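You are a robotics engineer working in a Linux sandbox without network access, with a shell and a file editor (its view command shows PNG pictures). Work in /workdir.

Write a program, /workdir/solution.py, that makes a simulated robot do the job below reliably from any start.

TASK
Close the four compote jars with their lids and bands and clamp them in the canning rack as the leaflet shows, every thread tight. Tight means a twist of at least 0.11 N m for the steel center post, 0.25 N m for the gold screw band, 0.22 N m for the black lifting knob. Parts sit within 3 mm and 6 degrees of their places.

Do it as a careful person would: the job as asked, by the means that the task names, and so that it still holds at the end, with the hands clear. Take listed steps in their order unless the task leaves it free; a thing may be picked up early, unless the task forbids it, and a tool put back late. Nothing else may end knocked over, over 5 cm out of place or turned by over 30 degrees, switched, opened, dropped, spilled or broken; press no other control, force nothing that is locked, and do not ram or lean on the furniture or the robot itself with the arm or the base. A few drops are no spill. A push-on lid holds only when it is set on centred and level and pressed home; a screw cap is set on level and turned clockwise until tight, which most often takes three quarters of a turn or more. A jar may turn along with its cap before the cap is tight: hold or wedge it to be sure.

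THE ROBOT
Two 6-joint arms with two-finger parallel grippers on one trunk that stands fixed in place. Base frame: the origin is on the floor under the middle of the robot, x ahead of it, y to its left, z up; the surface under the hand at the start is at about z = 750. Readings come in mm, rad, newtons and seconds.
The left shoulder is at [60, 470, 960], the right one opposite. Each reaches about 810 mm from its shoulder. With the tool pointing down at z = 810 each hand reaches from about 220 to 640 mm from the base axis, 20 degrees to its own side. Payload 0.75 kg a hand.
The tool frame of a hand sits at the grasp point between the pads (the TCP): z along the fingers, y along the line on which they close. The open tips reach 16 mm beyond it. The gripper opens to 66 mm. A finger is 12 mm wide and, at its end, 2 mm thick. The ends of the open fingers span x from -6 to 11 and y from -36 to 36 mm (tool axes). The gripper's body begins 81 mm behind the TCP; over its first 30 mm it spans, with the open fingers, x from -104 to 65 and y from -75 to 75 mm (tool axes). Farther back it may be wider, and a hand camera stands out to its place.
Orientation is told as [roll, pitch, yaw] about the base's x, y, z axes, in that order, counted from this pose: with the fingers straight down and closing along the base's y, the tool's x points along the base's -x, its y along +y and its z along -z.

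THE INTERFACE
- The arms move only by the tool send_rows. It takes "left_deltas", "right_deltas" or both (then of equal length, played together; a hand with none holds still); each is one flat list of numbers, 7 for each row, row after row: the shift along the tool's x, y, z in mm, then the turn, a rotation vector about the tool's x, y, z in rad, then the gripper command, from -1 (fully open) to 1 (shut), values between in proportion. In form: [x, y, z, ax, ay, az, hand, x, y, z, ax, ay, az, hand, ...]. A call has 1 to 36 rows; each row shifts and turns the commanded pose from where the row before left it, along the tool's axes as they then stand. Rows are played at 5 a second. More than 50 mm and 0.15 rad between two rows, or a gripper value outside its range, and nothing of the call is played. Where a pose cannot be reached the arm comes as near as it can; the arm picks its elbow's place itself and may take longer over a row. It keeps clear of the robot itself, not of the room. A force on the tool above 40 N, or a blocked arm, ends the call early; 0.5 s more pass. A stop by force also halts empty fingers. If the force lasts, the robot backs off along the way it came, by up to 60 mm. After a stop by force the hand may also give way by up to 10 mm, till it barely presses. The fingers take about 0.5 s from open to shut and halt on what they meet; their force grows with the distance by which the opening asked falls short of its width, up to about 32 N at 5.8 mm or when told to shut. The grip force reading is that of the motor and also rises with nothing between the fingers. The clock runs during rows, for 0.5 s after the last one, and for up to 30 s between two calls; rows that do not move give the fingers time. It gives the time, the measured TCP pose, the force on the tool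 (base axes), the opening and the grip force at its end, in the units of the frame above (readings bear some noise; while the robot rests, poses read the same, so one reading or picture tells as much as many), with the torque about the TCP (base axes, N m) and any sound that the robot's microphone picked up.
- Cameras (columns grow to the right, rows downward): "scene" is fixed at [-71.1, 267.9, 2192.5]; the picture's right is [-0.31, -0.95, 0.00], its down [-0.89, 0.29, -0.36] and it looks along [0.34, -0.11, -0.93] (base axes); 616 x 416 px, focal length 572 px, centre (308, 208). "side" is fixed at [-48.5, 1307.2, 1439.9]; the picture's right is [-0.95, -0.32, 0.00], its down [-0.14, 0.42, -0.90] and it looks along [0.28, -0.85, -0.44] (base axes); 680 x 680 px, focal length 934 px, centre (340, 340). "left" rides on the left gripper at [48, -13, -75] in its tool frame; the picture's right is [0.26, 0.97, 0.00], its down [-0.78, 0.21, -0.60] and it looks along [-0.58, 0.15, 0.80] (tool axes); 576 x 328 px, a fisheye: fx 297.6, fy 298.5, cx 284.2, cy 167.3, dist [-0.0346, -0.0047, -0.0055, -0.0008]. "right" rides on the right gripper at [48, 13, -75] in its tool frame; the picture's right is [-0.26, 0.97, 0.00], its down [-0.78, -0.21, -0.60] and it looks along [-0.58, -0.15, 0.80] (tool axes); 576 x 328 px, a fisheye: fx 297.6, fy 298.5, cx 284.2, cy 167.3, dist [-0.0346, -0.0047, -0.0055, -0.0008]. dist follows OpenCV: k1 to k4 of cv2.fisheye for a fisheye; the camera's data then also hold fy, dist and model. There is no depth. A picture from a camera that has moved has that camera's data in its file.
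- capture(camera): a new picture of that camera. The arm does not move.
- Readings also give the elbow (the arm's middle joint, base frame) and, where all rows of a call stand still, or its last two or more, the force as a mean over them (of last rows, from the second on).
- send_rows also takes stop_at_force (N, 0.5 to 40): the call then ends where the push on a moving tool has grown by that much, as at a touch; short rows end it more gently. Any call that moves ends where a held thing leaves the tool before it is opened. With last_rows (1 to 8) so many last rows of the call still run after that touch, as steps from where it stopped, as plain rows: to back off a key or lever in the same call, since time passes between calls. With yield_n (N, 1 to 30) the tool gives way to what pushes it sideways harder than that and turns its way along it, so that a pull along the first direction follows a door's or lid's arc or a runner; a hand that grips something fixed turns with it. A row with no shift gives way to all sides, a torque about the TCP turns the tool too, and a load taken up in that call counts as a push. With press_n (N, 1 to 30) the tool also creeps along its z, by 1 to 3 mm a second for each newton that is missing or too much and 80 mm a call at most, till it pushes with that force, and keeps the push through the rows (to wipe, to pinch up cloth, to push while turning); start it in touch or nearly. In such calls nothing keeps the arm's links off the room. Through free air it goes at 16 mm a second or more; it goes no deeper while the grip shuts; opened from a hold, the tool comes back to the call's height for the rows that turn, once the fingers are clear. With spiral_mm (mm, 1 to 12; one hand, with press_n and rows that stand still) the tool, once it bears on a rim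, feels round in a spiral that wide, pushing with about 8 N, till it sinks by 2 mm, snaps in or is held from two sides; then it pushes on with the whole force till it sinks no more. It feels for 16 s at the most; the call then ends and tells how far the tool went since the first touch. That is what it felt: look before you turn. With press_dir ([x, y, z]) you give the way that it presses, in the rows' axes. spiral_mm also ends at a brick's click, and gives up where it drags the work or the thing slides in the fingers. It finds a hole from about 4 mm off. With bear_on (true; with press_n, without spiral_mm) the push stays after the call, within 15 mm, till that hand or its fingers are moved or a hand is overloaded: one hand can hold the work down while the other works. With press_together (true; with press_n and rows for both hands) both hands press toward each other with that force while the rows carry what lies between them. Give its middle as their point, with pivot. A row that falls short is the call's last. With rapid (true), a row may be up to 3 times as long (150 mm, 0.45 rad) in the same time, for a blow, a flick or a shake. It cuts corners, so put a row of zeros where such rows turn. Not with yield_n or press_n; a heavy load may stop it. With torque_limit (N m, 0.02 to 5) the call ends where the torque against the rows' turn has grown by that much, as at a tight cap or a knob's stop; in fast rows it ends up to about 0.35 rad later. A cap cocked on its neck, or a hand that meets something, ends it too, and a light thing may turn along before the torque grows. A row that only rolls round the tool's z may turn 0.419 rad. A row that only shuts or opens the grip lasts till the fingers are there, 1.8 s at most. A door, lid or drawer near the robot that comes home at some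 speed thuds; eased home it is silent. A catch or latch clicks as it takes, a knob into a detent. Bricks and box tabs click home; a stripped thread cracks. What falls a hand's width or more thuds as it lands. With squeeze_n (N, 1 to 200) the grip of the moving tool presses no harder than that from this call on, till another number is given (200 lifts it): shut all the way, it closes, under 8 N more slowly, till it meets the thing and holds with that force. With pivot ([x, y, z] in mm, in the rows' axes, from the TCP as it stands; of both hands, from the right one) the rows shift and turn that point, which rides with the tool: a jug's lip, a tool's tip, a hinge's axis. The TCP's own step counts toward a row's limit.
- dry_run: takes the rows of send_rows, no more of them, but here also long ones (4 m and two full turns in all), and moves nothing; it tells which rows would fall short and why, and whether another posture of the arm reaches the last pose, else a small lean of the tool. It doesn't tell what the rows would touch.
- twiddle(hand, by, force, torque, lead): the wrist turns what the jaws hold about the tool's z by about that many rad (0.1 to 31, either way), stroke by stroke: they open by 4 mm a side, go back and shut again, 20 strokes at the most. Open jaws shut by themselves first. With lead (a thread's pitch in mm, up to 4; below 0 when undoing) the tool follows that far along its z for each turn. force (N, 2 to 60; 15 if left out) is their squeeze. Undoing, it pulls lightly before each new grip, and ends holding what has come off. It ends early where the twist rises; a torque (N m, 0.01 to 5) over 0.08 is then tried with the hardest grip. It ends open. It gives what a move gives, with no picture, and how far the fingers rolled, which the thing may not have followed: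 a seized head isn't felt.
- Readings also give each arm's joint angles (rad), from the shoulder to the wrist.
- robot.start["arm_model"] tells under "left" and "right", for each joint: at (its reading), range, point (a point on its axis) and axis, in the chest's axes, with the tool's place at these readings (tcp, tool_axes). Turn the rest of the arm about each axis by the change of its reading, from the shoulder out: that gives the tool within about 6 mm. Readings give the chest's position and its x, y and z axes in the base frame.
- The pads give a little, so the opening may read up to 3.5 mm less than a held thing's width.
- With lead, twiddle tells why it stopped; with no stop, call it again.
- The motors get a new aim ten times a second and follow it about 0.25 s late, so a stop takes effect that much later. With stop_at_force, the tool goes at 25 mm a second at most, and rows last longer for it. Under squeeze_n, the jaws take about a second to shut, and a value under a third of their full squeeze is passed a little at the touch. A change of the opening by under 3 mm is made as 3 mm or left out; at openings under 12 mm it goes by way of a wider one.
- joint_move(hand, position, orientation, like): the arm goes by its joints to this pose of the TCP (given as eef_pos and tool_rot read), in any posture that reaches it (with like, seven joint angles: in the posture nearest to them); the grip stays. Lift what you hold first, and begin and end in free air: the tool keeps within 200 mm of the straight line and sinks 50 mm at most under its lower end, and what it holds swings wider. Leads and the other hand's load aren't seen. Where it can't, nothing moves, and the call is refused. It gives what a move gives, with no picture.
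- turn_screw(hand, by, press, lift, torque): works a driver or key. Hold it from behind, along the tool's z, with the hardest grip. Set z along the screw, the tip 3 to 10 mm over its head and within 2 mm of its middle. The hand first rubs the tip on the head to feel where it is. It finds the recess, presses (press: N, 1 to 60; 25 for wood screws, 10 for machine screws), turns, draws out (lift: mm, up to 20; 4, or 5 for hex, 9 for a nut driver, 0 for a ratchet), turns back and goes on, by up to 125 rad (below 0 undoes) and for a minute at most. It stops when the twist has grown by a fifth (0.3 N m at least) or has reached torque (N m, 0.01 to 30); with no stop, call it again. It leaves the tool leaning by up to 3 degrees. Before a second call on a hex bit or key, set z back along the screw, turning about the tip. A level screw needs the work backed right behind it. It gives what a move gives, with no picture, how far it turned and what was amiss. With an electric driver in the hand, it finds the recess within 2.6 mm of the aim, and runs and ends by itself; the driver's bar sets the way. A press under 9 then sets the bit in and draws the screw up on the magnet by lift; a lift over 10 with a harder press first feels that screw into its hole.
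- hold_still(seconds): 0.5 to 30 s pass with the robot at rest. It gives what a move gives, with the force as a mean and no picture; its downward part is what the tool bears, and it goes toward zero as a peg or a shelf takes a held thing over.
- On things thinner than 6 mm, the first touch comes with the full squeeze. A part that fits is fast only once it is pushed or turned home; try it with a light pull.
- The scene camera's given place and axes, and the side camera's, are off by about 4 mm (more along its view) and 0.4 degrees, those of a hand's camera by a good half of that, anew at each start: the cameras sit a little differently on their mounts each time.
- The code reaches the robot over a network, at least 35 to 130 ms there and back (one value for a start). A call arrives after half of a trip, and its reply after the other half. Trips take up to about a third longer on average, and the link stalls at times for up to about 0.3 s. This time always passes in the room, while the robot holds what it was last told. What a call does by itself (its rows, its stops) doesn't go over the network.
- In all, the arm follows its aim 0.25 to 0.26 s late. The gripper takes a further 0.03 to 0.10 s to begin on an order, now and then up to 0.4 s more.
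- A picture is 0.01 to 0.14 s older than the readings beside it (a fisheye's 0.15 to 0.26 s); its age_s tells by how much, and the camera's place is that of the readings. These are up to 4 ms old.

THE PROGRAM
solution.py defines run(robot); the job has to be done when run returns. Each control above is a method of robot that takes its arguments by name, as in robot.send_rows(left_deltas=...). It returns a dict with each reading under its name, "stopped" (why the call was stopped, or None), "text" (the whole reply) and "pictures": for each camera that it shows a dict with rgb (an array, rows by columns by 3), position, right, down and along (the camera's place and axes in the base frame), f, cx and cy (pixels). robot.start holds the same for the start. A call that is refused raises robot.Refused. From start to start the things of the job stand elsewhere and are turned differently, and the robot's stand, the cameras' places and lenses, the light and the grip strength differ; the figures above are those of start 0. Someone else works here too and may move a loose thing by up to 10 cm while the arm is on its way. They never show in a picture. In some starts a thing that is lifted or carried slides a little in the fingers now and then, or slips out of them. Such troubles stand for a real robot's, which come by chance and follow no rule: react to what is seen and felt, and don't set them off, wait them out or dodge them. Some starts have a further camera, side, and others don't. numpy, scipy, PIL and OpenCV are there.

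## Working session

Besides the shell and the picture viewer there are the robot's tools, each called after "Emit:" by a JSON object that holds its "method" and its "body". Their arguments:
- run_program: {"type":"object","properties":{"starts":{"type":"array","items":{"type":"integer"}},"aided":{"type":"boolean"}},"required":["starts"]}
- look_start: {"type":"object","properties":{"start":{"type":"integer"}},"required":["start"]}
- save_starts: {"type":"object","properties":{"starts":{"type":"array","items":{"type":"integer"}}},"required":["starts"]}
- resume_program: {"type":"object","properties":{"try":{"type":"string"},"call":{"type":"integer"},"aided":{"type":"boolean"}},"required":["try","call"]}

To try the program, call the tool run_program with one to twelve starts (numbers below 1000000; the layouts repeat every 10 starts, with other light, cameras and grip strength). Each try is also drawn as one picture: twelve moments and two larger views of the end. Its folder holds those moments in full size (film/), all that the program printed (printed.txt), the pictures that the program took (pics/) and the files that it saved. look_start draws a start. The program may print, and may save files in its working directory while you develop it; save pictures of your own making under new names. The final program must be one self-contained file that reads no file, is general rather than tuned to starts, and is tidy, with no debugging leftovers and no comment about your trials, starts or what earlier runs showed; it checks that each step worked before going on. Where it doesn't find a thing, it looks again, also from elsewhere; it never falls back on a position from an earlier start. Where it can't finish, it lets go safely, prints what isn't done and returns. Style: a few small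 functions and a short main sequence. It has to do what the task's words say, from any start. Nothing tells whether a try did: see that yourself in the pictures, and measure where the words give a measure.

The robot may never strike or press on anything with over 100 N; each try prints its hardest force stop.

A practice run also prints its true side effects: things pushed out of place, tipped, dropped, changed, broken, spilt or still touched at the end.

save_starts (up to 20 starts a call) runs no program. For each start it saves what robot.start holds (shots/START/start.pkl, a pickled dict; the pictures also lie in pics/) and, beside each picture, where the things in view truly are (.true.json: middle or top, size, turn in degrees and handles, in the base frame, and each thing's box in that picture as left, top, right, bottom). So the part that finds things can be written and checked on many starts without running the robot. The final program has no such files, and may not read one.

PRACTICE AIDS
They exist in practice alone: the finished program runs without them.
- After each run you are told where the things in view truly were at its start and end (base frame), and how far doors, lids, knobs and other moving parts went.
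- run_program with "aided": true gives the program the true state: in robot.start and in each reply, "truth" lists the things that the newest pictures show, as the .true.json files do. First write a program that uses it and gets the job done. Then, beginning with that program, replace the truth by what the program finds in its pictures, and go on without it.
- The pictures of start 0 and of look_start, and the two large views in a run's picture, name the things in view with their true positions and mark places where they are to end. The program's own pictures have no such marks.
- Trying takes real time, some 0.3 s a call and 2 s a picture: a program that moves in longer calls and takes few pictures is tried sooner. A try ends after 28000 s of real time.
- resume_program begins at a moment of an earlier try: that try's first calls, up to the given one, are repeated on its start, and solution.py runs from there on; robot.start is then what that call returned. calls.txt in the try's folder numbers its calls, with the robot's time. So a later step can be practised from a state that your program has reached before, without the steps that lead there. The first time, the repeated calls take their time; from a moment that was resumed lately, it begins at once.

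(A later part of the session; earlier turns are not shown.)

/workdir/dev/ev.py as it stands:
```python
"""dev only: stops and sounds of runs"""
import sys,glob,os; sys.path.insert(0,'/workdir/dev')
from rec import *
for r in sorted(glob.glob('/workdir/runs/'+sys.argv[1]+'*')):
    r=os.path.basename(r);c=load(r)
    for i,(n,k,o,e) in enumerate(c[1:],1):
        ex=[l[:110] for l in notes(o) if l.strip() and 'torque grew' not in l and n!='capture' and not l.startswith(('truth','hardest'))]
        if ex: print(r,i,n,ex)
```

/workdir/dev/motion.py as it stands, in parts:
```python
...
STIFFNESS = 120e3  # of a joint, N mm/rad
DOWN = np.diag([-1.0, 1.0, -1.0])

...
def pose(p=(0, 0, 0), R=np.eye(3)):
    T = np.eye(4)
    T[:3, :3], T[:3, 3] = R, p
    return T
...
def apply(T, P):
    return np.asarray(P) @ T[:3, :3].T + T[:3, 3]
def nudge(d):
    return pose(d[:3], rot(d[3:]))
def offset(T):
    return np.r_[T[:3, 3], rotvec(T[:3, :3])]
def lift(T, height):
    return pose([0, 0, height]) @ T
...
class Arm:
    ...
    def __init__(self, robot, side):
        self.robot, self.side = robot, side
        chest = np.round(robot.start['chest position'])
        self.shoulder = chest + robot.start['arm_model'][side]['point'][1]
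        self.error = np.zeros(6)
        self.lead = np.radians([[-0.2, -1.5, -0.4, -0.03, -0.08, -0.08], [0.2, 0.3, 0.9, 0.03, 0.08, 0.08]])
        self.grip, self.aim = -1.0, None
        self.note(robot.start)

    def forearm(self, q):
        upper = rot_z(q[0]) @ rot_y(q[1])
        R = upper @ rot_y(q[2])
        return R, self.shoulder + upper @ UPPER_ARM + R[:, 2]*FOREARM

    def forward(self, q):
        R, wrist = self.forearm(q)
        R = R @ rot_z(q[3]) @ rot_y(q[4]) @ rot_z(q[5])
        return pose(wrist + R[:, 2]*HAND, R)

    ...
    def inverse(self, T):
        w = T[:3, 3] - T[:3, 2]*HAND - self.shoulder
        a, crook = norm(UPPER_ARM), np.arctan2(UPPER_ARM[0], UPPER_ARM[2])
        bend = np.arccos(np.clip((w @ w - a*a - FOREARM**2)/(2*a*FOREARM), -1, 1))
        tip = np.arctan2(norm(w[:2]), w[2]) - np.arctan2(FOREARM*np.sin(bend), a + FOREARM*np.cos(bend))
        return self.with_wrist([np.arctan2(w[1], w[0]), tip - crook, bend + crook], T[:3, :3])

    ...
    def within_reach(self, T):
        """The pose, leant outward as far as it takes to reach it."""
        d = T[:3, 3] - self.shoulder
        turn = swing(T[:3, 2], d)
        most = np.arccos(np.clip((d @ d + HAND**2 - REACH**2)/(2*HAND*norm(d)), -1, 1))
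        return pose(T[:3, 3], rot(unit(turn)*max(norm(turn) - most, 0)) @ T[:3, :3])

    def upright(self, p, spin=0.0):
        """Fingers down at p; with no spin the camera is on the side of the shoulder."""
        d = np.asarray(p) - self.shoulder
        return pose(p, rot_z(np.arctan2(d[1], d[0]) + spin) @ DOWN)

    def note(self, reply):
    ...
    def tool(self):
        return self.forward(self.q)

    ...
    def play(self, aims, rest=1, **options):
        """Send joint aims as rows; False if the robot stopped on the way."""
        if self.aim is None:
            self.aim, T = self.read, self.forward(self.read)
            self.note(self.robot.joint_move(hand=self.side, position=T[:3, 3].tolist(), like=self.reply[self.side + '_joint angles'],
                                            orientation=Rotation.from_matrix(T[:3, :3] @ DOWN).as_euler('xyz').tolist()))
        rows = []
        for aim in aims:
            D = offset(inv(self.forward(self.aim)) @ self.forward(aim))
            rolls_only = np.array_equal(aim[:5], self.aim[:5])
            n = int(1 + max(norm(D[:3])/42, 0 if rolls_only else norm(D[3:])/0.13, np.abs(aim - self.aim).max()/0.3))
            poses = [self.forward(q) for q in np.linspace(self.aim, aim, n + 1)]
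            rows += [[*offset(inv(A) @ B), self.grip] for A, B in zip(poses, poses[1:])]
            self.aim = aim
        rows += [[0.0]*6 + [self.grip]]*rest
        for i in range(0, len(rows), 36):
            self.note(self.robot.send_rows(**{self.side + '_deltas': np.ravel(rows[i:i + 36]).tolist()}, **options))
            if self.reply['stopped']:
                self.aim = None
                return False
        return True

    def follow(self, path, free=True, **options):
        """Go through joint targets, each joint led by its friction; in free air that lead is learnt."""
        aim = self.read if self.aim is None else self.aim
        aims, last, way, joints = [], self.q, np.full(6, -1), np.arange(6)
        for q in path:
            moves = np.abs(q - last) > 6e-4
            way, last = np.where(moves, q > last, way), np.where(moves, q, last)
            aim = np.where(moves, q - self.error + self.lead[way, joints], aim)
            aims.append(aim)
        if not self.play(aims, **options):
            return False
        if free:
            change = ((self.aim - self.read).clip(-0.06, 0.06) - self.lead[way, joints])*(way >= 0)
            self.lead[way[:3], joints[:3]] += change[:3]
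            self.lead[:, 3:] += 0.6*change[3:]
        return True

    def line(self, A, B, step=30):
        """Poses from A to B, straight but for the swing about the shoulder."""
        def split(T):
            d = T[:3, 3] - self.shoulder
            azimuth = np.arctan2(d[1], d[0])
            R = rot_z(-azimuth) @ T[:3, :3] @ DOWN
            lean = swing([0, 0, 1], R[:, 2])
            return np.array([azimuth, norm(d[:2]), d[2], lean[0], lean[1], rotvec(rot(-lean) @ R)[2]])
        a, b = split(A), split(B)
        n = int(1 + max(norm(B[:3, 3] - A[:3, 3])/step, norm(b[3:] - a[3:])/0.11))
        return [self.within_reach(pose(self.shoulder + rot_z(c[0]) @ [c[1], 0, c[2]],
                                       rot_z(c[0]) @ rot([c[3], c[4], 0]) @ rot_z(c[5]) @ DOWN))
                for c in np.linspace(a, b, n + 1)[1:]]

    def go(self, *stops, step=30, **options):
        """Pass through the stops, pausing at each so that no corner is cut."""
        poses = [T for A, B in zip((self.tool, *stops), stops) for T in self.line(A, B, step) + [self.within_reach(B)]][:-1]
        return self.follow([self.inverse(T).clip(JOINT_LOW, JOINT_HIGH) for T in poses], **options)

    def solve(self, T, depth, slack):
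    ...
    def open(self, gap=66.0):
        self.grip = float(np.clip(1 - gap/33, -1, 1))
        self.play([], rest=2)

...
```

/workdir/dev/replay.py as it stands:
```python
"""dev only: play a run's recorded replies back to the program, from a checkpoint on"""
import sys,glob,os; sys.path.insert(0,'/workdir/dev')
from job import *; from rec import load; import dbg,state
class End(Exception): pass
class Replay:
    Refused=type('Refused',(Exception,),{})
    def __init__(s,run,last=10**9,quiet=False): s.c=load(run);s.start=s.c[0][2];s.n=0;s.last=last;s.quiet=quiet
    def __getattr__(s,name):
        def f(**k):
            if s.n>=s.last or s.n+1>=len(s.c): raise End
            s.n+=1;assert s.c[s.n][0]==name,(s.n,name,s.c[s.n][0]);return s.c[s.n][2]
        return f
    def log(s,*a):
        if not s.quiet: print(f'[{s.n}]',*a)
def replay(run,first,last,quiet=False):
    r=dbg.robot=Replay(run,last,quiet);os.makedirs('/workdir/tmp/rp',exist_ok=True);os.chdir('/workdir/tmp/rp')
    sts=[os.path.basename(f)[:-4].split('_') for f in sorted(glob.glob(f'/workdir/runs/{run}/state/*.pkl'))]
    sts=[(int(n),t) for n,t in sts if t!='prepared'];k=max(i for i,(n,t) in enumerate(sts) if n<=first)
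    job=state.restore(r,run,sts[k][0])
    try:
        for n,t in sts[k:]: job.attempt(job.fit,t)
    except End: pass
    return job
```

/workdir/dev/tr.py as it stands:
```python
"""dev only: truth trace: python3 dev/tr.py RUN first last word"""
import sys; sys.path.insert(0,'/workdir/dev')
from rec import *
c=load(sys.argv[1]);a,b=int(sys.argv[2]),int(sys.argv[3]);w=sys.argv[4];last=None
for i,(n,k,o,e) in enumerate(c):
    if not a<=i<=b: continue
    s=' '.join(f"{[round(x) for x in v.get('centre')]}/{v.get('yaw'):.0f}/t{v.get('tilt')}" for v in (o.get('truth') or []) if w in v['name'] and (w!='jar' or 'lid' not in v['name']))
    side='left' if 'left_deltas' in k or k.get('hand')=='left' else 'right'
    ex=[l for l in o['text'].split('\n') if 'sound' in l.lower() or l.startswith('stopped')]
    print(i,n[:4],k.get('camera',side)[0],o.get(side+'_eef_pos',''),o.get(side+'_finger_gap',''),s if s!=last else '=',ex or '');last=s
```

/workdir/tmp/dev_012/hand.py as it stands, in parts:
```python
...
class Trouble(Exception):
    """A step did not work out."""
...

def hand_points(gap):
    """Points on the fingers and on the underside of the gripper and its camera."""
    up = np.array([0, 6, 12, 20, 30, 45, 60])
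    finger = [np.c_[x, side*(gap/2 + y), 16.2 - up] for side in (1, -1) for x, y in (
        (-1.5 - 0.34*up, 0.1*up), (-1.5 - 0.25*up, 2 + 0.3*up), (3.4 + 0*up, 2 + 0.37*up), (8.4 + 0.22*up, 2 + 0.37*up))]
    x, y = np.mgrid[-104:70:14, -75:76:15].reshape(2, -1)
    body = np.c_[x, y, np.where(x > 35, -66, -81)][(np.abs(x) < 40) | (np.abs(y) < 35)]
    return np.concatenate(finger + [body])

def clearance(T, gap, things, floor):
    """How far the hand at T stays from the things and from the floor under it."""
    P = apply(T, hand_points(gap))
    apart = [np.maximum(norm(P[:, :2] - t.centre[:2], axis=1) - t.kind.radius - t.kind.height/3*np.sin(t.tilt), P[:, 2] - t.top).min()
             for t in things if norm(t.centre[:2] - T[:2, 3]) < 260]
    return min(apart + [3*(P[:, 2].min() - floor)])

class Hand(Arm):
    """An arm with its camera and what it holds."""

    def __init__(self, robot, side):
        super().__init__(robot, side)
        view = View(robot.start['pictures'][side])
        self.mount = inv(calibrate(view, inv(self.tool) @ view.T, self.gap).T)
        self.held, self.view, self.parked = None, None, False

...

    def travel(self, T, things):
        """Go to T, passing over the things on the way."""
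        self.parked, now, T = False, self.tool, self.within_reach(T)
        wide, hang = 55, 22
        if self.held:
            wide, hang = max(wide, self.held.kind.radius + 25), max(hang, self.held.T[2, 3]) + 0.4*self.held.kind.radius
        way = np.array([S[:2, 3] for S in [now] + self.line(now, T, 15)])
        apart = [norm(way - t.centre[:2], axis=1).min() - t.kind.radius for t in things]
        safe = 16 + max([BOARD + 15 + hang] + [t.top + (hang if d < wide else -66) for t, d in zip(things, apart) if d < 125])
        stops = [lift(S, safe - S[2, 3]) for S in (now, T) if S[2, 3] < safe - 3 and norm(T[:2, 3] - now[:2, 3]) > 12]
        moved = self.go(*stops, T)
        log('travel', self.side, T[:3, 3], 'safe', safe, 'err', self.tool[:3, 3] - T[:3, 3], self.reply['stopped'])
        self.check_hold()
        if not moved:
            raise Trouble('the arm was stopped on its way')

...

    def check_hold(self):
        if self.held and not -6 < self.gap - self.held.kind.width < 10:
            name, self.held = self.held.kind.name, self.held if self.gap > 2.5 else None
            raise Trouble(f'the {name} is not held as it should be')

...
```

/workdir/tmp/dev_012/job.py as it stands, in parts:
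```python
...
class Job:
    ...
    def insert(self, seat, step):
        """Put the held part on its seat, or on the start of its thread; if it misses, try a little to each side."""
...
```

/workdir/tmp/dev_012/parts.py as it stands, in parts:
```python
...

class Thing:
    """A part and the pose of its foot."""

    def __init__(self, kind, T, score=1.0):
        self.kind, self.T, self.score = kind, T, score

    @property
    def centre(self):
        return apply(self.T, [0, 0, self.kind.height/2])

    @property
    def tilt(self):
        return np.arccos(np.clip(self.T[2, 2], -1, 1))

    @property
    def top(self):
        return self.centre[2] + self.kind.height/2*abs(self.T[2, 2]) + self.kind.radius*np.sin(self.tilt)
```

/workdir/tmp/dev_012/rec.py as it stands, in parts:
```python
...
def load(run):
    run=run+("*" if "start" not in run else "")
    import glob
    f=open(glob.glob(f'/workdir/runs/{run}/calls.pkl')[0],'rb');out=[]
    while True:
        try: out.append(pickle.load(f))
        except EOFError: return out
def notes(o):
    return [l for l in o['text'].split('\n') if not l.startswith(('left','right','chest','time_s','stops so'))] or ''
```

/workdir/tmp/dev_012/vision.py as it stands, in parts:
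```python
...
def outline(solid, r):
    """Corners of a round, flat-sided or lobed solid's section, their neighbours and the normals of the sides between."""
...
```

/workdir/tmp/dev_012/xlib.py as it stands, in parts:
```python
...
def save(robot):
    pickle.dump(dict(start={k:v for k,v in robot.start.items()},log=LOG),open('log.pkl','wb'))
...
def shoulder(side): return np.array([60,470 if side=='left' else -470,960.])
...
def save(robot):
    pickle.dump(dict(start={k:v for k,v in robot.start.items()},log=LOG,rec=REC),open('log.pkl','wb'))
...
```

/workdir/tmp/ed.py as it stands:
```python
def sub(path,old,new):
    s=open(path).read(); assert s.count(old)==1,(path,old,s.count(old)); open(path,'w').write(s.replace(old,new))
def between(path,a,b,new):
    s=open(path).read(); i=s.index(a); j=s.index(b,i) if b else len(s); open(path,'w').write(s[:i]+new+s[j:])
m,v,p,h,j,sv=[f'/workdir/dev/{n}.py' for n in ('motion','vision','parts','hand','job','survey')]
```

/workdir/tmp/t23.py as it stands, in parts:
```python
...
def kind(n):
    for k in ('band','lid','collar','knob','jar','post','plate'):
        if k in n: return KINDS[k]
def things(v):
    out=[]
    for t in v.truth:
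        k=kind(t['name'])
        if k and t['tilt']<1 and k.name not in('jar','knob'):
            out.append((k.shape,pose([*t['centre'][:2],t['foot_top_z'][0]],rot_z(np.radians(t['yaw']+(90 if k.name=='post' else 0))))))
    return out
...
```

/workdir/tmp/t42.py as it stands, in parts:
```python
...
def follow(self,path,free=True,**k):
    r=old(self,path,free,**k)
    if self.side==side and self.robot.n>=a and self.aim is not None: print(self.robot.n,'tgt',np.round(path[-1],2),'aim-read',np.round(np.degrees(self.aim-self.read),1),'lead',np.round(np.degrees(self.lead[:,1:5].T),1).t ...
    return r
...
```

```bash
cd /workdir; cat > tmp/t43.py <<'EOF'
import sys; sys.path.insert(0,'/workdir/dev')
from job import *; from rec import *
def show(run,side,a,b):
    c=load(run);arm=Arm(type('R',(),{'start':c[0][2]}),side)
    for i,(n,k,o,e) in enumerate(c):
        p=o.get(side+'_eef_pos')
        if a<=i<=b and p is not None:
            arm.note(o);T=arm.tool
            print(i,n,p,'z',T[:3,2],'x',T[:3,0],'wrist',arm.forearm(arm.q)[1].round(),'elbow',o[side+'_elbow'],o[side+'_force'],notes(o))
show('013_start45','right',381,386)
show('013_start48','left',388,393)
EOF
python3 tmp/t43.py | cut -c1-260; ls runs/013_start48/film runs/013_start48/pics | head -30; grep -n dry_run -r runs/*/calls.txt | head -3
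```

```text
381 send_rows [304.8, 26.6, 812.4] z [ 0.54 -0.19 -0.82] x [ 0.77 -0.26  0.58] wrist [196.  65. 976.] elbow [128.0, -203.0, 1092.2] [-1.2, -1.4, 0.4] 
383 send_rows [305.0, 26.7, 812.2] z [ 0.54 -0.19 -0.82] x [ 0.77 -0.26  0.58] wrist [196.  65. 975.] elbow [128.0, -201.9, 1092.0] [-1.0, -1.5, 0.9] 
384 send_rows [305.0, 26.7, 812.1] z [ 0.54 -0.19 -0.82] x [ 0.77 -0.26  0.58] wrist [196.  65. 975.] elbow [128.0, -201.9, 1092.0] [0.1, -1.9, 1.6] 
385 send_rows [304.2, 26.3, 814.7] z [ 0.53 -0.22 -0.82] x [ 0.78 -0.24  0.58] wrist [198.  70. 978.] elbow [129.1, -201.0, 1087.0] [-0.5, 1.5, 1.0] 
386 send_rows [301.9, 28.0, 809.7] z [ 0.54 -0.21 -0.82] x [ 0.79 -0.23  0.58] wrist [195.  71. 973.] elbow [126.9, -199.2, 1084.9] [0.8, 6.4, 4.9] 
388 send_rows [527.0, 365.4, 824.4] z [ 0.24  0.89 -0.39] x [-0.12 -0.38 -0.92] wrist [478. 188. 903.] elbow [286.8, 317.0, 1094.9] [-3.8, 3.3, 0.4] 
390 send_rows [532.8, 363.7, 821.1] z [ 0.25  0.89 -0.39] x [-0.09 -0.38 -0.92] wrist [482. 186. 898.] elbow [290.0, 315.1, 1088.7] [-5.9, 3.7, 2.8] ['the left forearm leant on something, up to 28 N']
391 send_rows [533.8, 363.1, 821.2] z [ 0.25  0.89 -0.39] x [-0.09 -0.38 -0.92] wrist [484. 186. 898.] elbow [291.1, 314.9, 1088.0] [-7.4, 5.7, 4.6] ['the left forearm leant on something, up to 37 N', 'hardest press of base, trunk or arm so far: 37 N']
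392 send_rows [532.9, 362.4, 819.7] z [ 0.25  0.89 -0.39] x [-0.09 -0.38 -0.92] wrist [483. 186. 898.] elbow [290.0, 315.0, 1088.0] [-1.9, 1.9, -0.9] ['the left forearm leant on something, up to 47 N', 'hardest press of base, trunk or arm so far: 47 N', 'stopp
393 joint_move [531.2, 361.8, 818.4] z [ 0.25  0.88 -0.39] x [-0.09 -0.39 -0.92] wrist [482. 185. 897.] elbow [290.0, 315.0, 1088.0] [-1.7, 1.3, 1.2] ['the left forearm leant on something, up to 17 N', 'hardest press of base, trunk or arm so far: 47 N']
runs/013_start48/film:
00_0s.png
01_59s.png
02_100s.png
03_215s.png
04_314s.png
05_416s.png
06_518s.png
07_635s.png
08_743s.png
09_896s.png
10_1022s.png
11_1171s.png

runs/013_start48/pics:
000_left.json
000_left.png
000_right.json
000_right.png
000_scene.json
000_scene.png
000_side.json
000_side.png
006_scene.json
006_scene.png
009_left.json
009_left.png
011_left.json
011_left.png
014_left.json
runs/006_start1/calls.txt:6:6 9.9 s dry_run
runs/006_start11/calls.txt:6:6 10.0 s dry_run
runs/006_start14/calls.txt:6:6 10.5 s dry_run
```

View /workdir/runs/013_start48/film.png

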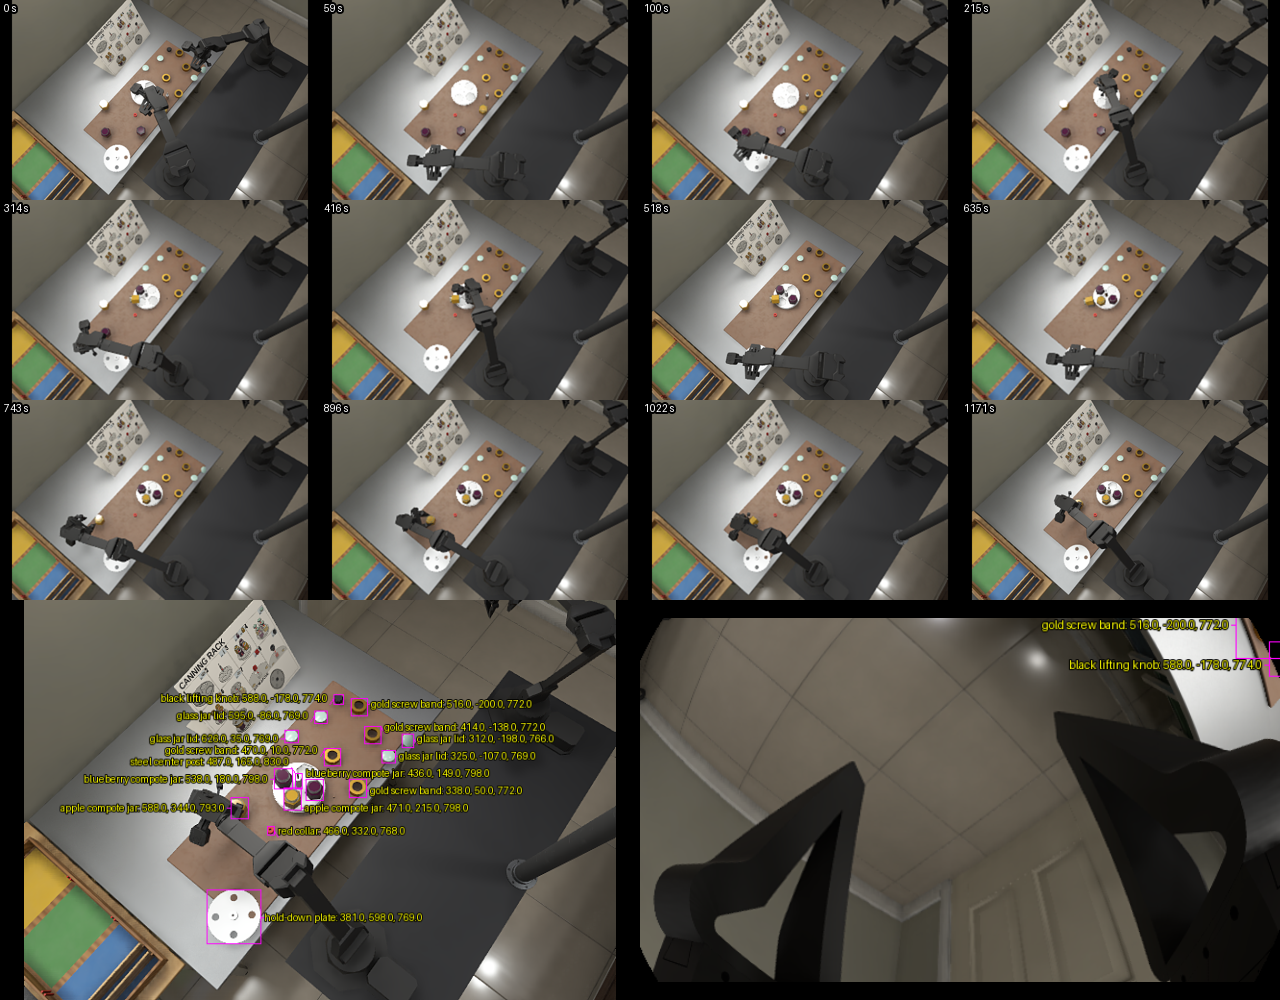

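```bash
cd /workdir
python3 dev/tr.py 013_start48 470 560 'apple' | grep -v '= $' | cut -c1-160 | head -20; sed -n '/^\[49[0-9]\]/,/^\[540\]/p' runs/013_start48/log.txt | cut -c1-170 | head -30; ls runs/007_start18/ runs/007_start18/pics | grep -v json | tr '\n' ' '; grep -E "side|front" runs/007_start18/log.txt | head -30
```

```text
470 send l [548.4, 483.5, 808.4] 66.0 [472, 214, 798]/107/t0 [547, 483, 793]/36/t0 
471 send l [548.9, 483.1, 808.8] 49.4 [472, 214, 798]/107/t0 [547, 484, 793]/36/t0 
472 send l [475.7, 115.7, 848.2] 49.4 [472, 214, 798]/107/t0 [476, 118, 836]/96/t41 
474 send l [555.2, 451.3, 815.7] 49.4 [472, 214, 798]/107/t0 [552, 444, 811]/89/t3 
476 send l [555.2, 468.0, 799.2] 49.4 [472, 214, 798]/107/t0 [553, 461, 793]/91/t1 
477 send l [555.1, 449.6, 801.7] 49.4 [472, 214, 798]/107/t0 [552, 443, 796]/88/t1 
478 send l [554.6, 450.0, 798.5] 49.4 [472, 214, 798]/107/t0 [552, 443, 793]/88/t0 
507 send l [551.6, 442.3, 808.3] 49.4 [472, 214, 798]/107/t0 [552, 444, 793]/88/t0 
508 send l [476.1, 112.3, 848.2] 49.4 [472, 214, 798]/107/t0 [478, 117, 836]/148/t44 
510 send l [551.5, 461.3, 814.1] 49.4 [472, 214, 798]/108/t0 [550, 457, 808]/149/t2 
512 send l [556.9, 481.3, 804.4] 49.4 [472, 214, 798]/108/t0 [555, 477, 798]/150/t2 
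513 send l [557.2, 457.6, 803.8] 49.4 [472, 214, 798]/108/t0 [556, 453, 798]/148/t1 
514 send l [555.8, 458.1, 799.2] 49.4 [472, 214, 798]/108/t0 [554, 454, 793]/148/t1 
515 send l [555.2, 458.4, 799.2] 49.4 [472, 214, 798]/108/t0 [553, 454, 793]/148/t1 
516 send l [555.1, 458.7, 798.2] 66.0 [472, 214, 798]/108/t0 [553, 455, 793]/148/t0 
536 send l [552.7, 453.3, 807.0] 49.4 [472, 214, 798]/108/t0 [553, 454, 793]/148/t0 
537 send l [488.9, 125.5, 882.8] 49.7 [472, 214, 798]/108/t0 [488, 130, 869]/-92/t14 
538 send l [486.8, 114.9, 857.3] 49.7 [472, 214, 798]/107/t0 [487, 117, 848]/-110/t57 
539 capt l   [472, 214, 798]/107/t0 [487, 117, 848]/-111/t58 
540 send l [548.1, 450.6, 806.0] 49.4 [472, 214, 798]/107/t0 [545, 447, 803]/-167/t28 
[490]   again [0.35 0.14 0.07] 0.63 121
[493]     settled 3
[506]     settled not
[507]   gripped False 49.40 [1.89 -1.09 46.2] [1.80 -0.40 0.10]
[507]   room 1.42
[508] travel left [489.7 138.0 846.1] safe 951.29 err [-12.8 -21.1 2.61] None
[509]   slid? 0.11 0.67 [21.6 -11.1 11.0 -20.1 -38.3 0.22]
[509]   held [21.6 -11.1 11.0 -20.1 -38.3 0.22] 0.67 70 at [-22.7 0.87 36.0] gap 49.40
[509] !!! the jar has slid in the fingers
[510] travel left [554.3 461.8 826.0] safe 941.11 err [-2.59 3.41 -6.27] None
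[511]   held [0.29 -0.83 0.14 -1.11 -0.57 0.11] 0.86 89 at [-23.1 0.30 35.5] gap 49.40
[513]     settled 2
[514]   set down [1.66 0.22 1.22] [-1.70 0.40 2.80]
[520] === fit jar t=1522
[521] travel left [300.0 620.0 1020.0] safe 815.00 err [-0.58 -1.37 5.76] None
[522] survey plate(377,602)0.28 band(472,11)0.68 band(338,51)0.66 band(416,-139)0.57 band(520,-201)0.56 lid(325,-106)0.65 lid(598,-83)0.64 lid(628,37)0.60 lid(309,-196)0.
[523] travel left [551.5 461.2 884.0] safe 862.00 err [-5.60 -1.20 0.30] None
[524]   upright jar [551.7 457.9 762.7] 0.58 112
[524]   tilted [551.0 457.4 762.5] [0.02 0.01 1.00] 0.63 122
[524]   yellow 0.92
[525] travel left [552.6 457.7 854.9] safe 862.92 err [0.29 1.61 0.25] None
[526]   again [-0.32 -0.32 -0.19] 0.60 116
[526]     settled 0
[535]     settled 8
[536]   gripped True 49.40 [0.07 0.57 44.9] [2.10 0.10 -0.50]
[536]   room 1.63
[538] travel left [489.4 137.7 844.8] safe 950.06 err [-1.55 -18.1 12.9] None
[539]   slid? 0.10 0.31 [10.1 -8.54 5.72 -18.7 -26.4 0.45]
[539]   held [10.1 -8.54 5.72 -18.7 -26.4 0.45] 0.31 33 at [-13.0 -2.26 39.3] gap 49.70
[539] !!! the jar has slid in the fingers
runs/007_start18/: calls.pkl calls.txt film film.png log.txt pics printed.txt solution.py  runs/007_start18/pics: 000_left.png 000_right.png 000_scene.png 000_side.png 011_right.png 012_left.png 016_right.png 018_left.png 020_left.png 022_left.png 025_left.png 027_left.png 028_right.png 033_right.png 039_left.png 043_left.png 046_left.png 052_right.png 056_right.png 071_left.png 074_left.png 078_left.png 084_right.png 088_right.png 103_left.png 106_left.png 110_left.png 116_right.png 119_right.png 134_left.png 137_left.png 141_left.png 147_right.png 150_right.png 164_left.png 167_left.png 170_left.png 176_right.png 179_right.png 209_left.png 212_left.png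 215_left.png 221_right.png 224_right.png 
```

```bash
cd /workdir; python3 - <<'EOF'
import cv2,numpy as np
ims=[]
for n in ('052','056','084','088','116','119','147','150','176','179','221','224'):
    im=cv2.imread(f'runs/007_start18/pics/{n}_right.png')[::-1,::-1]
    im=cv2.resize((255*(im[40:300,150:450]/255.)**.7).astype(np.uint8),None,fx=1.3,fy=1.3,interpolation=cv2.INTER_CUBIC);cv2.putText(im,n,(5,20),0,.7,(0,255,255),2);ims.append(im)
cv2.imwrite('tmp/a.png',np.vstack([np.hstack(ims[i:i+4]) for i in (0,4,8)]))
EOF
```

```text
(no output)
```

View /workdir/tmp/a.png

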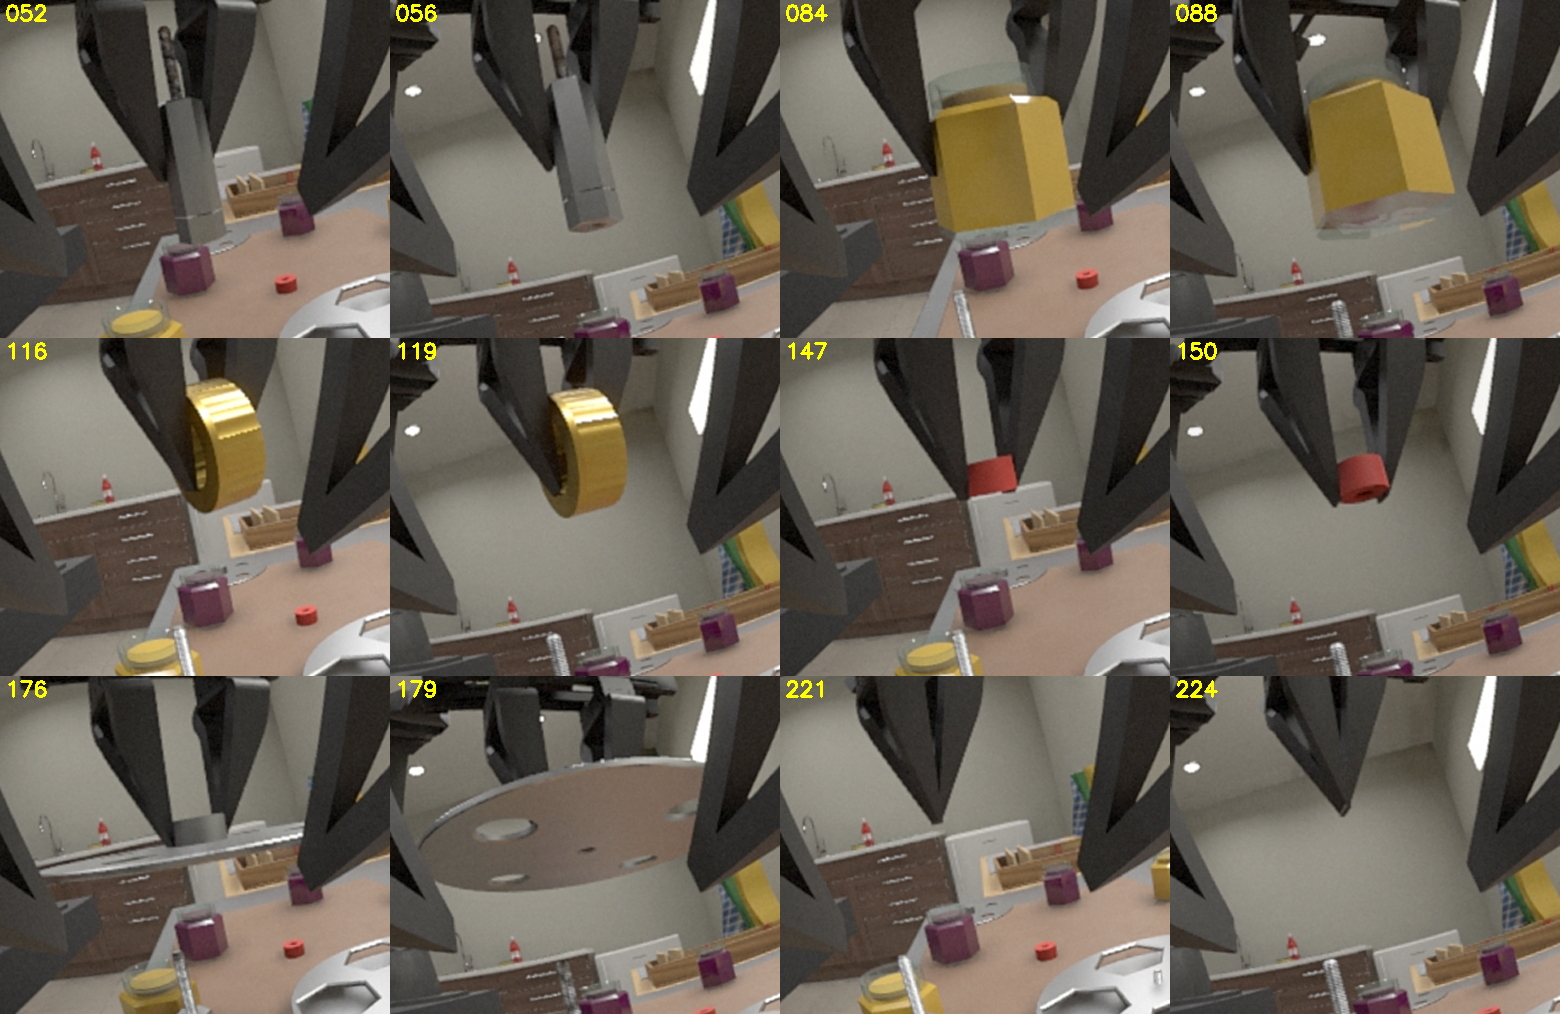

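```bash
cd /workdir; cat > tmp/t44.py <<'EOF'
import sys; sys.path.insert(0,'/workdir/dev')
from job import *; from rec import *
out=[]
for s in (40,41,42,43,44,46,47):
    c=load(f'013_start{s}');R=type('R',(),{'start':c[0][2]})
    arms={side:Arm(R,side) for side in('left','right')};T={};way={k:np.zeros(6) for k in arms}
    for i,(n,k,o,e) in enumerate(c[1:],1):
        if n=='joint_move': T[k['hand']]=pose(k['position'],Rotation.from_euler('xyz',k['orientation']).as_matrix()@DOWN)
        if n!='send_rows': continue
        side='left' if 'left_deltas' in k else 'right';a=arms[side];rows=np.reshape(k[side+'_deltas'],(-1,7));q=a.inverse(T[side]);q0=q
        for r in rows:
            T[side]=T[side]@nudge(r[:6]);q1=a.inverse(T[side]);way[side]=np.where(abs(q1-q)>1e-3,np.sign(q1-q),way[side]);q=q1
        a.note(o)
        if o['stopped'] or len(rows)<6 or np.any(rows[-1,:6]) or norm(a.forward(q0)[:3,3]-T[side][:3,3])<25: continue
        out.append([s,side=='left',a.gap<58 and rows[-1,6]==1,*a.read,*way[side],*np.degrees(q-a.read),a.lever,T[side][2,3]])
np.save('tmp/lag.npy',np.array(out,float))
EOF
python3 tmp/t44.py; python3 - <<'EOF'
import numpy as np
np.set_printoptions(precision=2,suppress=True,linewidth=200)
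d=np.load('/workdir/tmp/lag.npy');print(len(d))
q=d[:,3:9];w=d[:,9:15];e=d[:,15:21]
for lo,hi in((.3,.55),(.55,.62),(.62,.7),(.7,.8),(.8,1),(1,1.4),(1.4,1.9),(1.9,2.6)):
    m=(q[:,2]>=lo)&(q[:,2]<hi)
    print(f'elbow {lo}-{hi} n={m.sum()}',end=' ')
    for j in(0,1,2,3,4):
        print(f'| j{j}',*[f'{np.median(e[m&(w[:,j]==s),j]):+.1f}~{np.std(e[m&(w[:,j]==s),j]):.1f}' if (m&(w[:,j]==s)).sum()>2 else '  --  ' for s in(-1,1)],end=' ')
    print()
for s in np.unique(d[:,0]):
  for l in(0,1):
    m=(d[:,0]==s)&(d[:,1]==l)&(q[:,2]>.85)
    print(int(s),l,m.sum(),*[f'| j{j} '+' '.join(f'{np.median(e[m&(w[:,j]==x),j]):+.1f}~{np.std(e[m&(w[:,j]==x),j]):.1f}' if (m&(w[:,j]==x)).sum()>1 else '  --  ' for x in(-1,1)) for j in range(5)])
EOF
```

```text
686
elbow 0.3-0.55 n=43 | j0 -0.0~0.1 -0.2~0.2 | j1 -2.1~0.4 -0.6~0.5 | j2 -0.6~1.0 -0.2~0.2 | j3 +0.0~0.1 +0.0~0.1 | j4 -0.1~0.3 +0.1~0.6 
elbow 0.55-0.62 n=17 | j0 +0.1~0.1 -0.1~0.2 | j1   --   +0.1~0.5 | j2 -1.8~1.2   --   | j3 +0.0~0.2 +0.1~0.1 | j4 +0.3~0.4 +0.8~0.5 
elbow 0.62-0.7 n=6 | j0 +0.2~0.2   --   | j1   --   +0.1~0.6 | j2   --   -1.2~0.6 | j3 +0.1~0.1   --   | j4 +0.3~0.3   --   
elbow 0.7-0.8 n=12 | j0 +0.1~0.2 +0.1~0.2 | j1 -2.3~0.0 -0.1~0.7 | j2 -1.4~1.4 -0.4~0.9 | j3 -0.0~0.2 +0.0~0.2 | j4 +0.1~0.6 -0.1~0.6 
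elbow 0.8-1 n=102 | j0 +0.0~0.2 -0.0~0.1 | j1   --   -0.5~0.4 | j2 -1.2~0.6 -0.0~0.8 | j3 -0.0~0.1 +0.1~0.1 | j4 -0.2~0.6 +0.3~0.4 
elbow 1-1.4 n=157 | j0 +0.0~0.2 +0.0~0.2 | j1 -2.0~0.3 -0.5~0.3 | j2 -0.8~0.4 -0.1~0.6 | j3 -0.0~0.2 +0.0~0.1 | j4 -0.1~0.5 +0.1~0.3 
elbow 1.4-1.9 n=104 | j0 -0.0~0.2 +0.0~0.2 | j1 -1.7~0.4 -0.3~0.3 | j2 -0.8~0.4 -0.1~0.4 | j3 -0.0~0.2 +0.1~0.2 | j4 -0.2~0.3 +0.2~0.3 
elbow 1.9-2.6 n=245 | j0 -0.3~0.3 +0.1~0.2 | j1 -1.0~0.3 -0.2~0.2 | j2 -0.8~0.4 -0.1~0.3 | j3 -0.0~0.2 +0.1~0.2 | j4 -0.1~0.4 +0.2~0.3 
40 0 19 | j0 -0.6~0.4 +0.0~0.2 | j1 -1.2~0.2 -0.6~0.4 | j2 -0.4~0.4 +0.2~0.3 | j3 -0.0~0.4 -0.1~0.5 | j4 -0.6~0.3 -0.3~0.2
40 1 62 | j0 +0.0~0.2 +0.1~0.2 | j1 -0.9~0.5 -0.3~0.3 | j2 -0.8~0.3 -0.3~0.4 | j3 -0.1~0.1 +0.0~0.1 | j4 -0.0~0.4 +0.2~0.4
41 0 29 | j0 -0.2~0.3 +0.1~0.3 | j1 -1.2~0.3 -0.5~0.3 | j2 -0.6~0.5 -0.0~0.6 | j3 -0.1~0.2 -0.0~0.2 | j4 -0.3~0.5 +0.1~0.3
41 1 64 | j0 -0.0~0.2 +0.1~0.2 | j1 -1.1~0.5 -0.4~0.4 | j2 -0.9~0.6 -0.3~0.5 | j3 -0.1~0.1 -0.0~0.1 | j4 -0.0~0.4 +0.4~0.4
42 0 66 | j0 -0.2~0.2 +0.0~0.1 | j1 -1.2~0.4 -0.4~0.2 | j2 -0.7~0.2 +0.1~0.3 | j3 +0.0~0.1 -0.0~0.1 | j4 -0.3~0.3 +0.1~0.2
42 1 14 | j0 +0.1~0.2 +0.2~0.1 | j1 -0.8~0.6 -0.4~0.2 | j2 -1.3~0.3 -0.4~0.3 | j3 -0.1~0.2 -0.1~0.1 | j4 +0.0~0.3 +0.3~0.2
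43 0 18 | j0 -0.3~0.1 +0.0~0.2 | j1 -1.0~0.2 -0.7~0.5 | j2 -0.3~0.4 -0.2~0.7 | j3 -0.1~0.2 +0.1~0.2 | j4 -0.3~0.5 +0.4~0.2
43 1 62 | j0 -0.1~0.1 +0.0~0.2 | j1 -1.1~0.4 -0.5~0.3 | j2 -0.9~0.3 -0.2~0.4 | j3 -0.0~0.1 +0.0~0.1 | j4 +0.0~0.4 +0.4~0.3
44 0 53 | j0 -0.1~0.3 -0.0~0.1 | j1 -1.2~0.3 -0.5~0.2 | j2 -0.8~0.2 -0.1~0.3 | j3 -0.0~0.1 +0.0~0.1 | j4 +0.0~0.3 +0.0~0.2
44 1 30 | j0 +0.1~0.1 -0.1~0.2 | j1 -0.9~0.2 +0.0~0.2 | j2 -1.2~0.4 -0.2~0.2 | j3 +0.2~0.1 +0.2~0.1 | j4 -0.1~0.2 +0.2~0.3
46 0 34 | j0 -0.4~0.3 +0.0~0.2 | j1 -0.5~0.2 -0.9~0.5 | j2 -0.2~0.5 +0.4~0.8 | j3 +0.1~0.2 +0.2~0.1 | j4 -0.8~0.5 -0.3~0.4
46 1 66 | j0 +0.2~0.2 +0.1~0.2 | j1 -1.0~0.5 -0.4~0.2 | j2 -0.9~0.3 -0.2~0.4 | j3 -0.1~0.1 -0.0~0.1 | j4 -0.1~0.4 +0.2~0.2
47 0 62 | j0 -0.2~0.3 -0.1~0.1 | j1 -1.0~0.5 -0.5~0.3 | j2 -0.7~0.2 +0.1~0.4 | j3 +0.0~0.1 +0.1~0.1 | j4 -0.4~0.4 +0.1~0.3
47 1 17 | j0 -0.2~0.1 -0.2~0.2 | j1 -1.3~0.3 -0.3~0.3 | j2 -1.3~0.3 -0.4~0.6 | j3 -0.1~0.2 +0.2~0.2 | j4 +0.2~0.4 +0.3~0.2
```

```bash
cd /workdir; cat > tmp/e2.py <<'EOF'
import sys; sys.path.insert(0,'/workdir/tmp')
from ed import *
# ---- motion
sub(m,"DOWN = np.diag","""LEAD = np.radians([[-0.2, -1.6, -0.8, -0.03, -0.1, -0.08], [0.2, 0.0, 0.3, 0.03, 0.1, 0.08]])  # of the aim, on falling and on rising angles
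LEAD_RANGE = np.radians([0.6, 1.2, 1.3, 0.7, 0.9, 1.0])
DOWN = np.diag""")
sub(m,"""        self.error = np.zeros(6)
        self.lead = np.radians([[-0.2, -1.5, -0.4, -0.03, -0.08, -0.08], [0.2, 0.3, 0.9, 0.03, 0.08, 0.08]])
""","""        self.error, self.lead = np.zeros(6), LEAD.copy()
""")
sub(m,"            if self.reply['stopped']:\n","            if self.reply['stopped'] or 'leant on' in self.reply['text']:\n")
between(m,"        if not self.play(aims, **options):","    def line(",'''        return self.play(aims, **options) and (not free or self.learn(way))

    def learn(self, way):
        """Note how far the joints that went that way trail their aims; False if something holds the arm back."""
        joints = np.arange(6)
        usual = np.where(way < 0, LEAD.mean(0), LEAD[way, joints])
        behind = offset(inv(self.forward(self.read)) @ self.forward(self.aim - usual))
        if norm(behind[:3]) > 26 or norm(behind[3:]) > 0.075:
            log('    held back', behind)
            self.aim, self.lead = None, LEAD.copy()
            return False
        extra = self.aim - self.read - usual
        extra += (extra - extra.clip(-LEAD_RANGE, LEAD_RANGE))[2]*np.array([0, 0.5, -1, 0, 0.5, 0])  # near full stretch the elbow is ill-defined
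        change = (usual + extra.clip(-LEAD_RANGE, LEAD_RANGE) - self.lead[way, joints])*(way >= 0)
        self.lead[way[:3], joints[:3]] += change[:3]
        self.lead[:, 3:] += 0.6*change[3:]
        return True

''')
sub(m,"""        poses = [T for A, B in zip((self.tool, *stops), stops) for T in self.line(A, B, step) + [self.within_reach(B)]][:-1]
        return self.follow([self.inverse(T).clip(JOINT_LOW, JOINT_HIGH) for T in poses], **options)
""","""        return self.trace([T for A, B in zip((self.tool, *stops), stops) for T in self.line(A, B, step) + [B]][:-1], **options)

    def trace(self, poses, **options):
        return self.follow([self.inverse(self.within_reach(T)).clip(JOINT_LOW, JOINT_HIGH) for T in poses], **options)
""")
# ---- parts
between(p,"class Thing:",None,'''def hull(kind):
    """Points all over a part's surface."""
    rings = [outline(solid, r)[0] + [*solid.at, z] for solid in kind.shape for r, z in solid.profile if r]
    return np.concatenate(rings + [np.linspace([0, 0, 0], [0, 0, kind.height], 6)])

HULLS = {name: hull(kind) for name, kind in KINDS.items()}

def resting(kind, R, place):
    """Pose of a part that is turned by R and rests with its middle over a place."""
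    return pose([*(place[:2] - R[:2, 2]*kind.height/2), place[2] - (HULLS[kind.name] @ R[2]).min()], R)

class Thing:
    """A part and the pose of its foot; if that is only a guess, the places on which it may rest."""

    def __init__(self, kind, T, score=1.0):
        self.kind, self.T, self.score = kind, T, score
        self.places = [np.r_[self.centre[:2], z] for z in (TABLE, BOARD)]

    @property
    def centre(self):
        return apply(self.T, [0, 0, self.kind.height/2])

    @property
    def tilt(self):
        return np.arccos(np.clip(self.T[2, 2], -1, 1))

    @property
    def radius(self):
        return self.kind.radius + self.kind.height/3*np.sin(self.tilt)

    @property
    def top(self):
        return apply(self.T, HULLS[self.kind.name])[:, 2].max()

    @property
    def bottom(self):
        return apply(self.T, HULLS[self.kind.name])[:, 2].min()
''')
# ---- hand
between(h,"def hand_points","class Hand(",'''def hand_points(gap):
    """Points on the fingers, on the underside of the gripper and its camera, and round the wrist."""
    up = np.array([0, 6, 12, 20, 30, 45, 60])
    finger = [np.c_[x, side*(gap/2 + y), 16.2 - up] for side in (1, -1) for x, y in (
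        (-1.5 - 0.34*up, 0.1*up), (-1.5 - 0.25*up, 2 + 0.3*up), (3.4 + 0*up, 2 + 0.37*up), (8.4 + 0.22*up, 2 + 0.37*up))]
    x, y = np.mgrid[-104:70:14, -75:76:15].reshape(2, -1)
    body = np.c_[x, y, np.where(x > 35, -66, -81)][(np.abs(x) < 40) | (np.abs(y) < 35)]
    a, z = np.mgrid[0:6.2:0.42, -240:-100:18].reshape(2, -1)
    return np.concatenate(finger + [body, np.c_[48*np.cos(a), 48*np.sin(a), z]])

def clearance(T, gap, things, floor):
    """How far the hand at T stays from the things, from the board and from the floor under the fingertips."""
    local = hand_points(gap)
    P = apply(T, local)
    apart = [np.maximum(norm(P[:, :2] - t.centre[:2], axis=1) - t.radius, P[:, 2] - t.top).min()
             for t in things if norm(t.centre[:2] - T[:2, 3]) < 320]
    return min(apart + [3*(P[:, 2] - np.where(local[:, 2] > -10, floor, BOARD)).min()])

''')
between(h,"    def travel(","    def check_hold",'''    def headroom(self, T, things, wide=22):
        """How far the hand at T, with what it holds, would have to rise to pass over the board and the things."""
        P = hand_points(self.gap if self.held else 66)
        P = apply(T, np.r_[P, apply(self.held.T, HULLS[self.held.kind.name])] if self.held else P)
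        return 16 + max([BOARD + 6 - P[:, 2].min()] + [
            t.top - P[norm(P[:, :2] - t.centre[:2], axis=1) < t.radius + wide, 2].min(initial=np.inf) for t in things])

    def travel(self, T, things):
        """Go to T, passing over the things on the way; what is held is carried no higher than that takes."""
        self.parked, now, T, step = False, self.tool, self.within_reach(T), 18 if self.held else 30
        way = [now] + self.line(now, T, step)
        xy, z = np.array([S[:2, 3] for S in way]), np.array([S[2, 3] for S in way])
        need = z + [self.headroom(S, things, min(10 + 0.4*norm(p - xy[-1]), 22)) for S, p in zip(way, xy)]
        fixed = [0, -1] if self.held else slice(None)
        need[fixed] = np.maximum(need, z)[fixed]
        k = np.arange(len(way))
        way = [lift(S, rise) for S, rise in zip(way, (need - 1.3*step*np.abs(k - k[:, None])).max(1) - z)]
        up, down = [self.line(A, B, 25) + [A if B is T else B] if abs(A[2, 3] - B[2, 3]) > 2 else [] for A, B in ((now, way[0]), (way[-1], T))]
        moved = self.trace(up + way[1:] + down[-1:] + down[:-1])
        log('travel', self.side, T[:3, 3], 'top', max(S[2, 3] for S in way), 'err', self.tool[:3, 3] - T[:3, 3], self.reply['stopped'])
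        self.check_hold()
        if not moved:
            raise Trouble('the arm was stopped on its way')

    def park(self, things):
        if not self.parked:
            self.travel(self.upright([140, 710*np.sign(self.shoulder[1]), 1020]), things)
            self.parked = True

''')
EOF
python3 tmp/e2.py; python3 - <<'EOF'
import pickle,glob,numpy as np
np.set_printoptions(precision=2,suppress=True,linewidth=200)
for s in range(20):
    d=pickle.load(open(f'/workdir/shots/{s}/start.pkl','rb'))
    print(s,np.round(d['pictures']['scene']['position']),np.round(d['pictures']['scene']['along'],2),'side' in d['pictures'],d['chest position'])
EOF
python3 - <<'EOF'
import cv2,numpy as np,glob
ims=[cv2.resize(cv2.imread(glob.glob(f'/workdir/runs/013_start{s}/pics/00[4-9]_scene.png')[0]),None,fx=.8,fy=.8) for s in range(40,49)]
ims=[cv2.resize(i,(492,332)) for i in ims]
cv2.imwrite('/workdir/tmp/a.png',np.vstack([np.hstack(ims[i:i+3]) for i in (0,3,6)]))
EOF
```

```text
0 [ -71.  268. 2192.] [ 0.34 -0.11 -0.93] True [-0.0, 0.2, 960.0]
1 [  94.  269. 2224.] [ 0.15 -0.17 -0.98] True [0.0, -0.0, 960.0]
2 [ 218.  123. 1860.] [ 0.26 -0.22 -0.94] True [0.1, -0.3, 960.1]
3 [  49.  220. 2218.] [ 0.23 -0.05 -0.97] True [0.0, 0.0, 960.0]
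4 [ 356.  151. 1865.] [ 0.04 -0.17 -0.98] True [0.2, -0.1, 960.0]
5 [  75.  359. 1812.] [ 0.24 -0.28 -0.93] True [0.0, -0.1, 960.1]
6 [  74.  187. 2170.] [ 0.23 -0.18 -0.96] True [-0.1, -0.1, 960.0]
7 [ 822. -169. 2170.] [-0.28  0.04 -0.96] True [0.2, -0.1, 960.0]
8 [  50.  472. 2192.] [ 0.27 -0.22 -0.94] True [0.2, 0.1, 959.9]
9 [  -2.  104. 2173.] [ 0.33 -0.08 -0.94] True [0.1, -0.0, 959.8]
10 [   6.  343. 2207.] [ 0.3  -0.19 -0.94] True [0.1, 0.0, 960.2]
11 [ 100.  217. 1867.] [ 0.19 -0.16 -0.97] True [0.0, -0.0, 960.1]
12 [ 118.  100. 2207.] [ 0.28 -0.14 -0.95] True [-0.0, 0.1, 959.9]
13 [  54.  422. 2188.] [ 0.28 -0.22 -0.93] True [-0.1, -0.1, 960.0]
14 [ 167.  335. 2158.] [ 0.17 -0.27 -0.95] True [0.1, 0.2, 960.0]
15 [ 432.  205. 1876.] [-0.05 -0.11 -0.99] True [0.1, 0.2, 960.2]
16 [  42.  219. 2156.] [ 0.25 -0.21 -0.95] True [0.1, 0.0, 960.1]
17 [ 280. -430. 1820.] [ 0.16  0.17 -0.97] True [0.0, -0.0, 960.1]
18 [ 166. -133. 2196.] [ 0.22  0.2  -0.95] True [-0.1, -0.1, 960.0]
19 [ 231.  210. 1854.] [ 0.2  -0.26 -0.95] True [-0.0, 0.2, 960.0]
```

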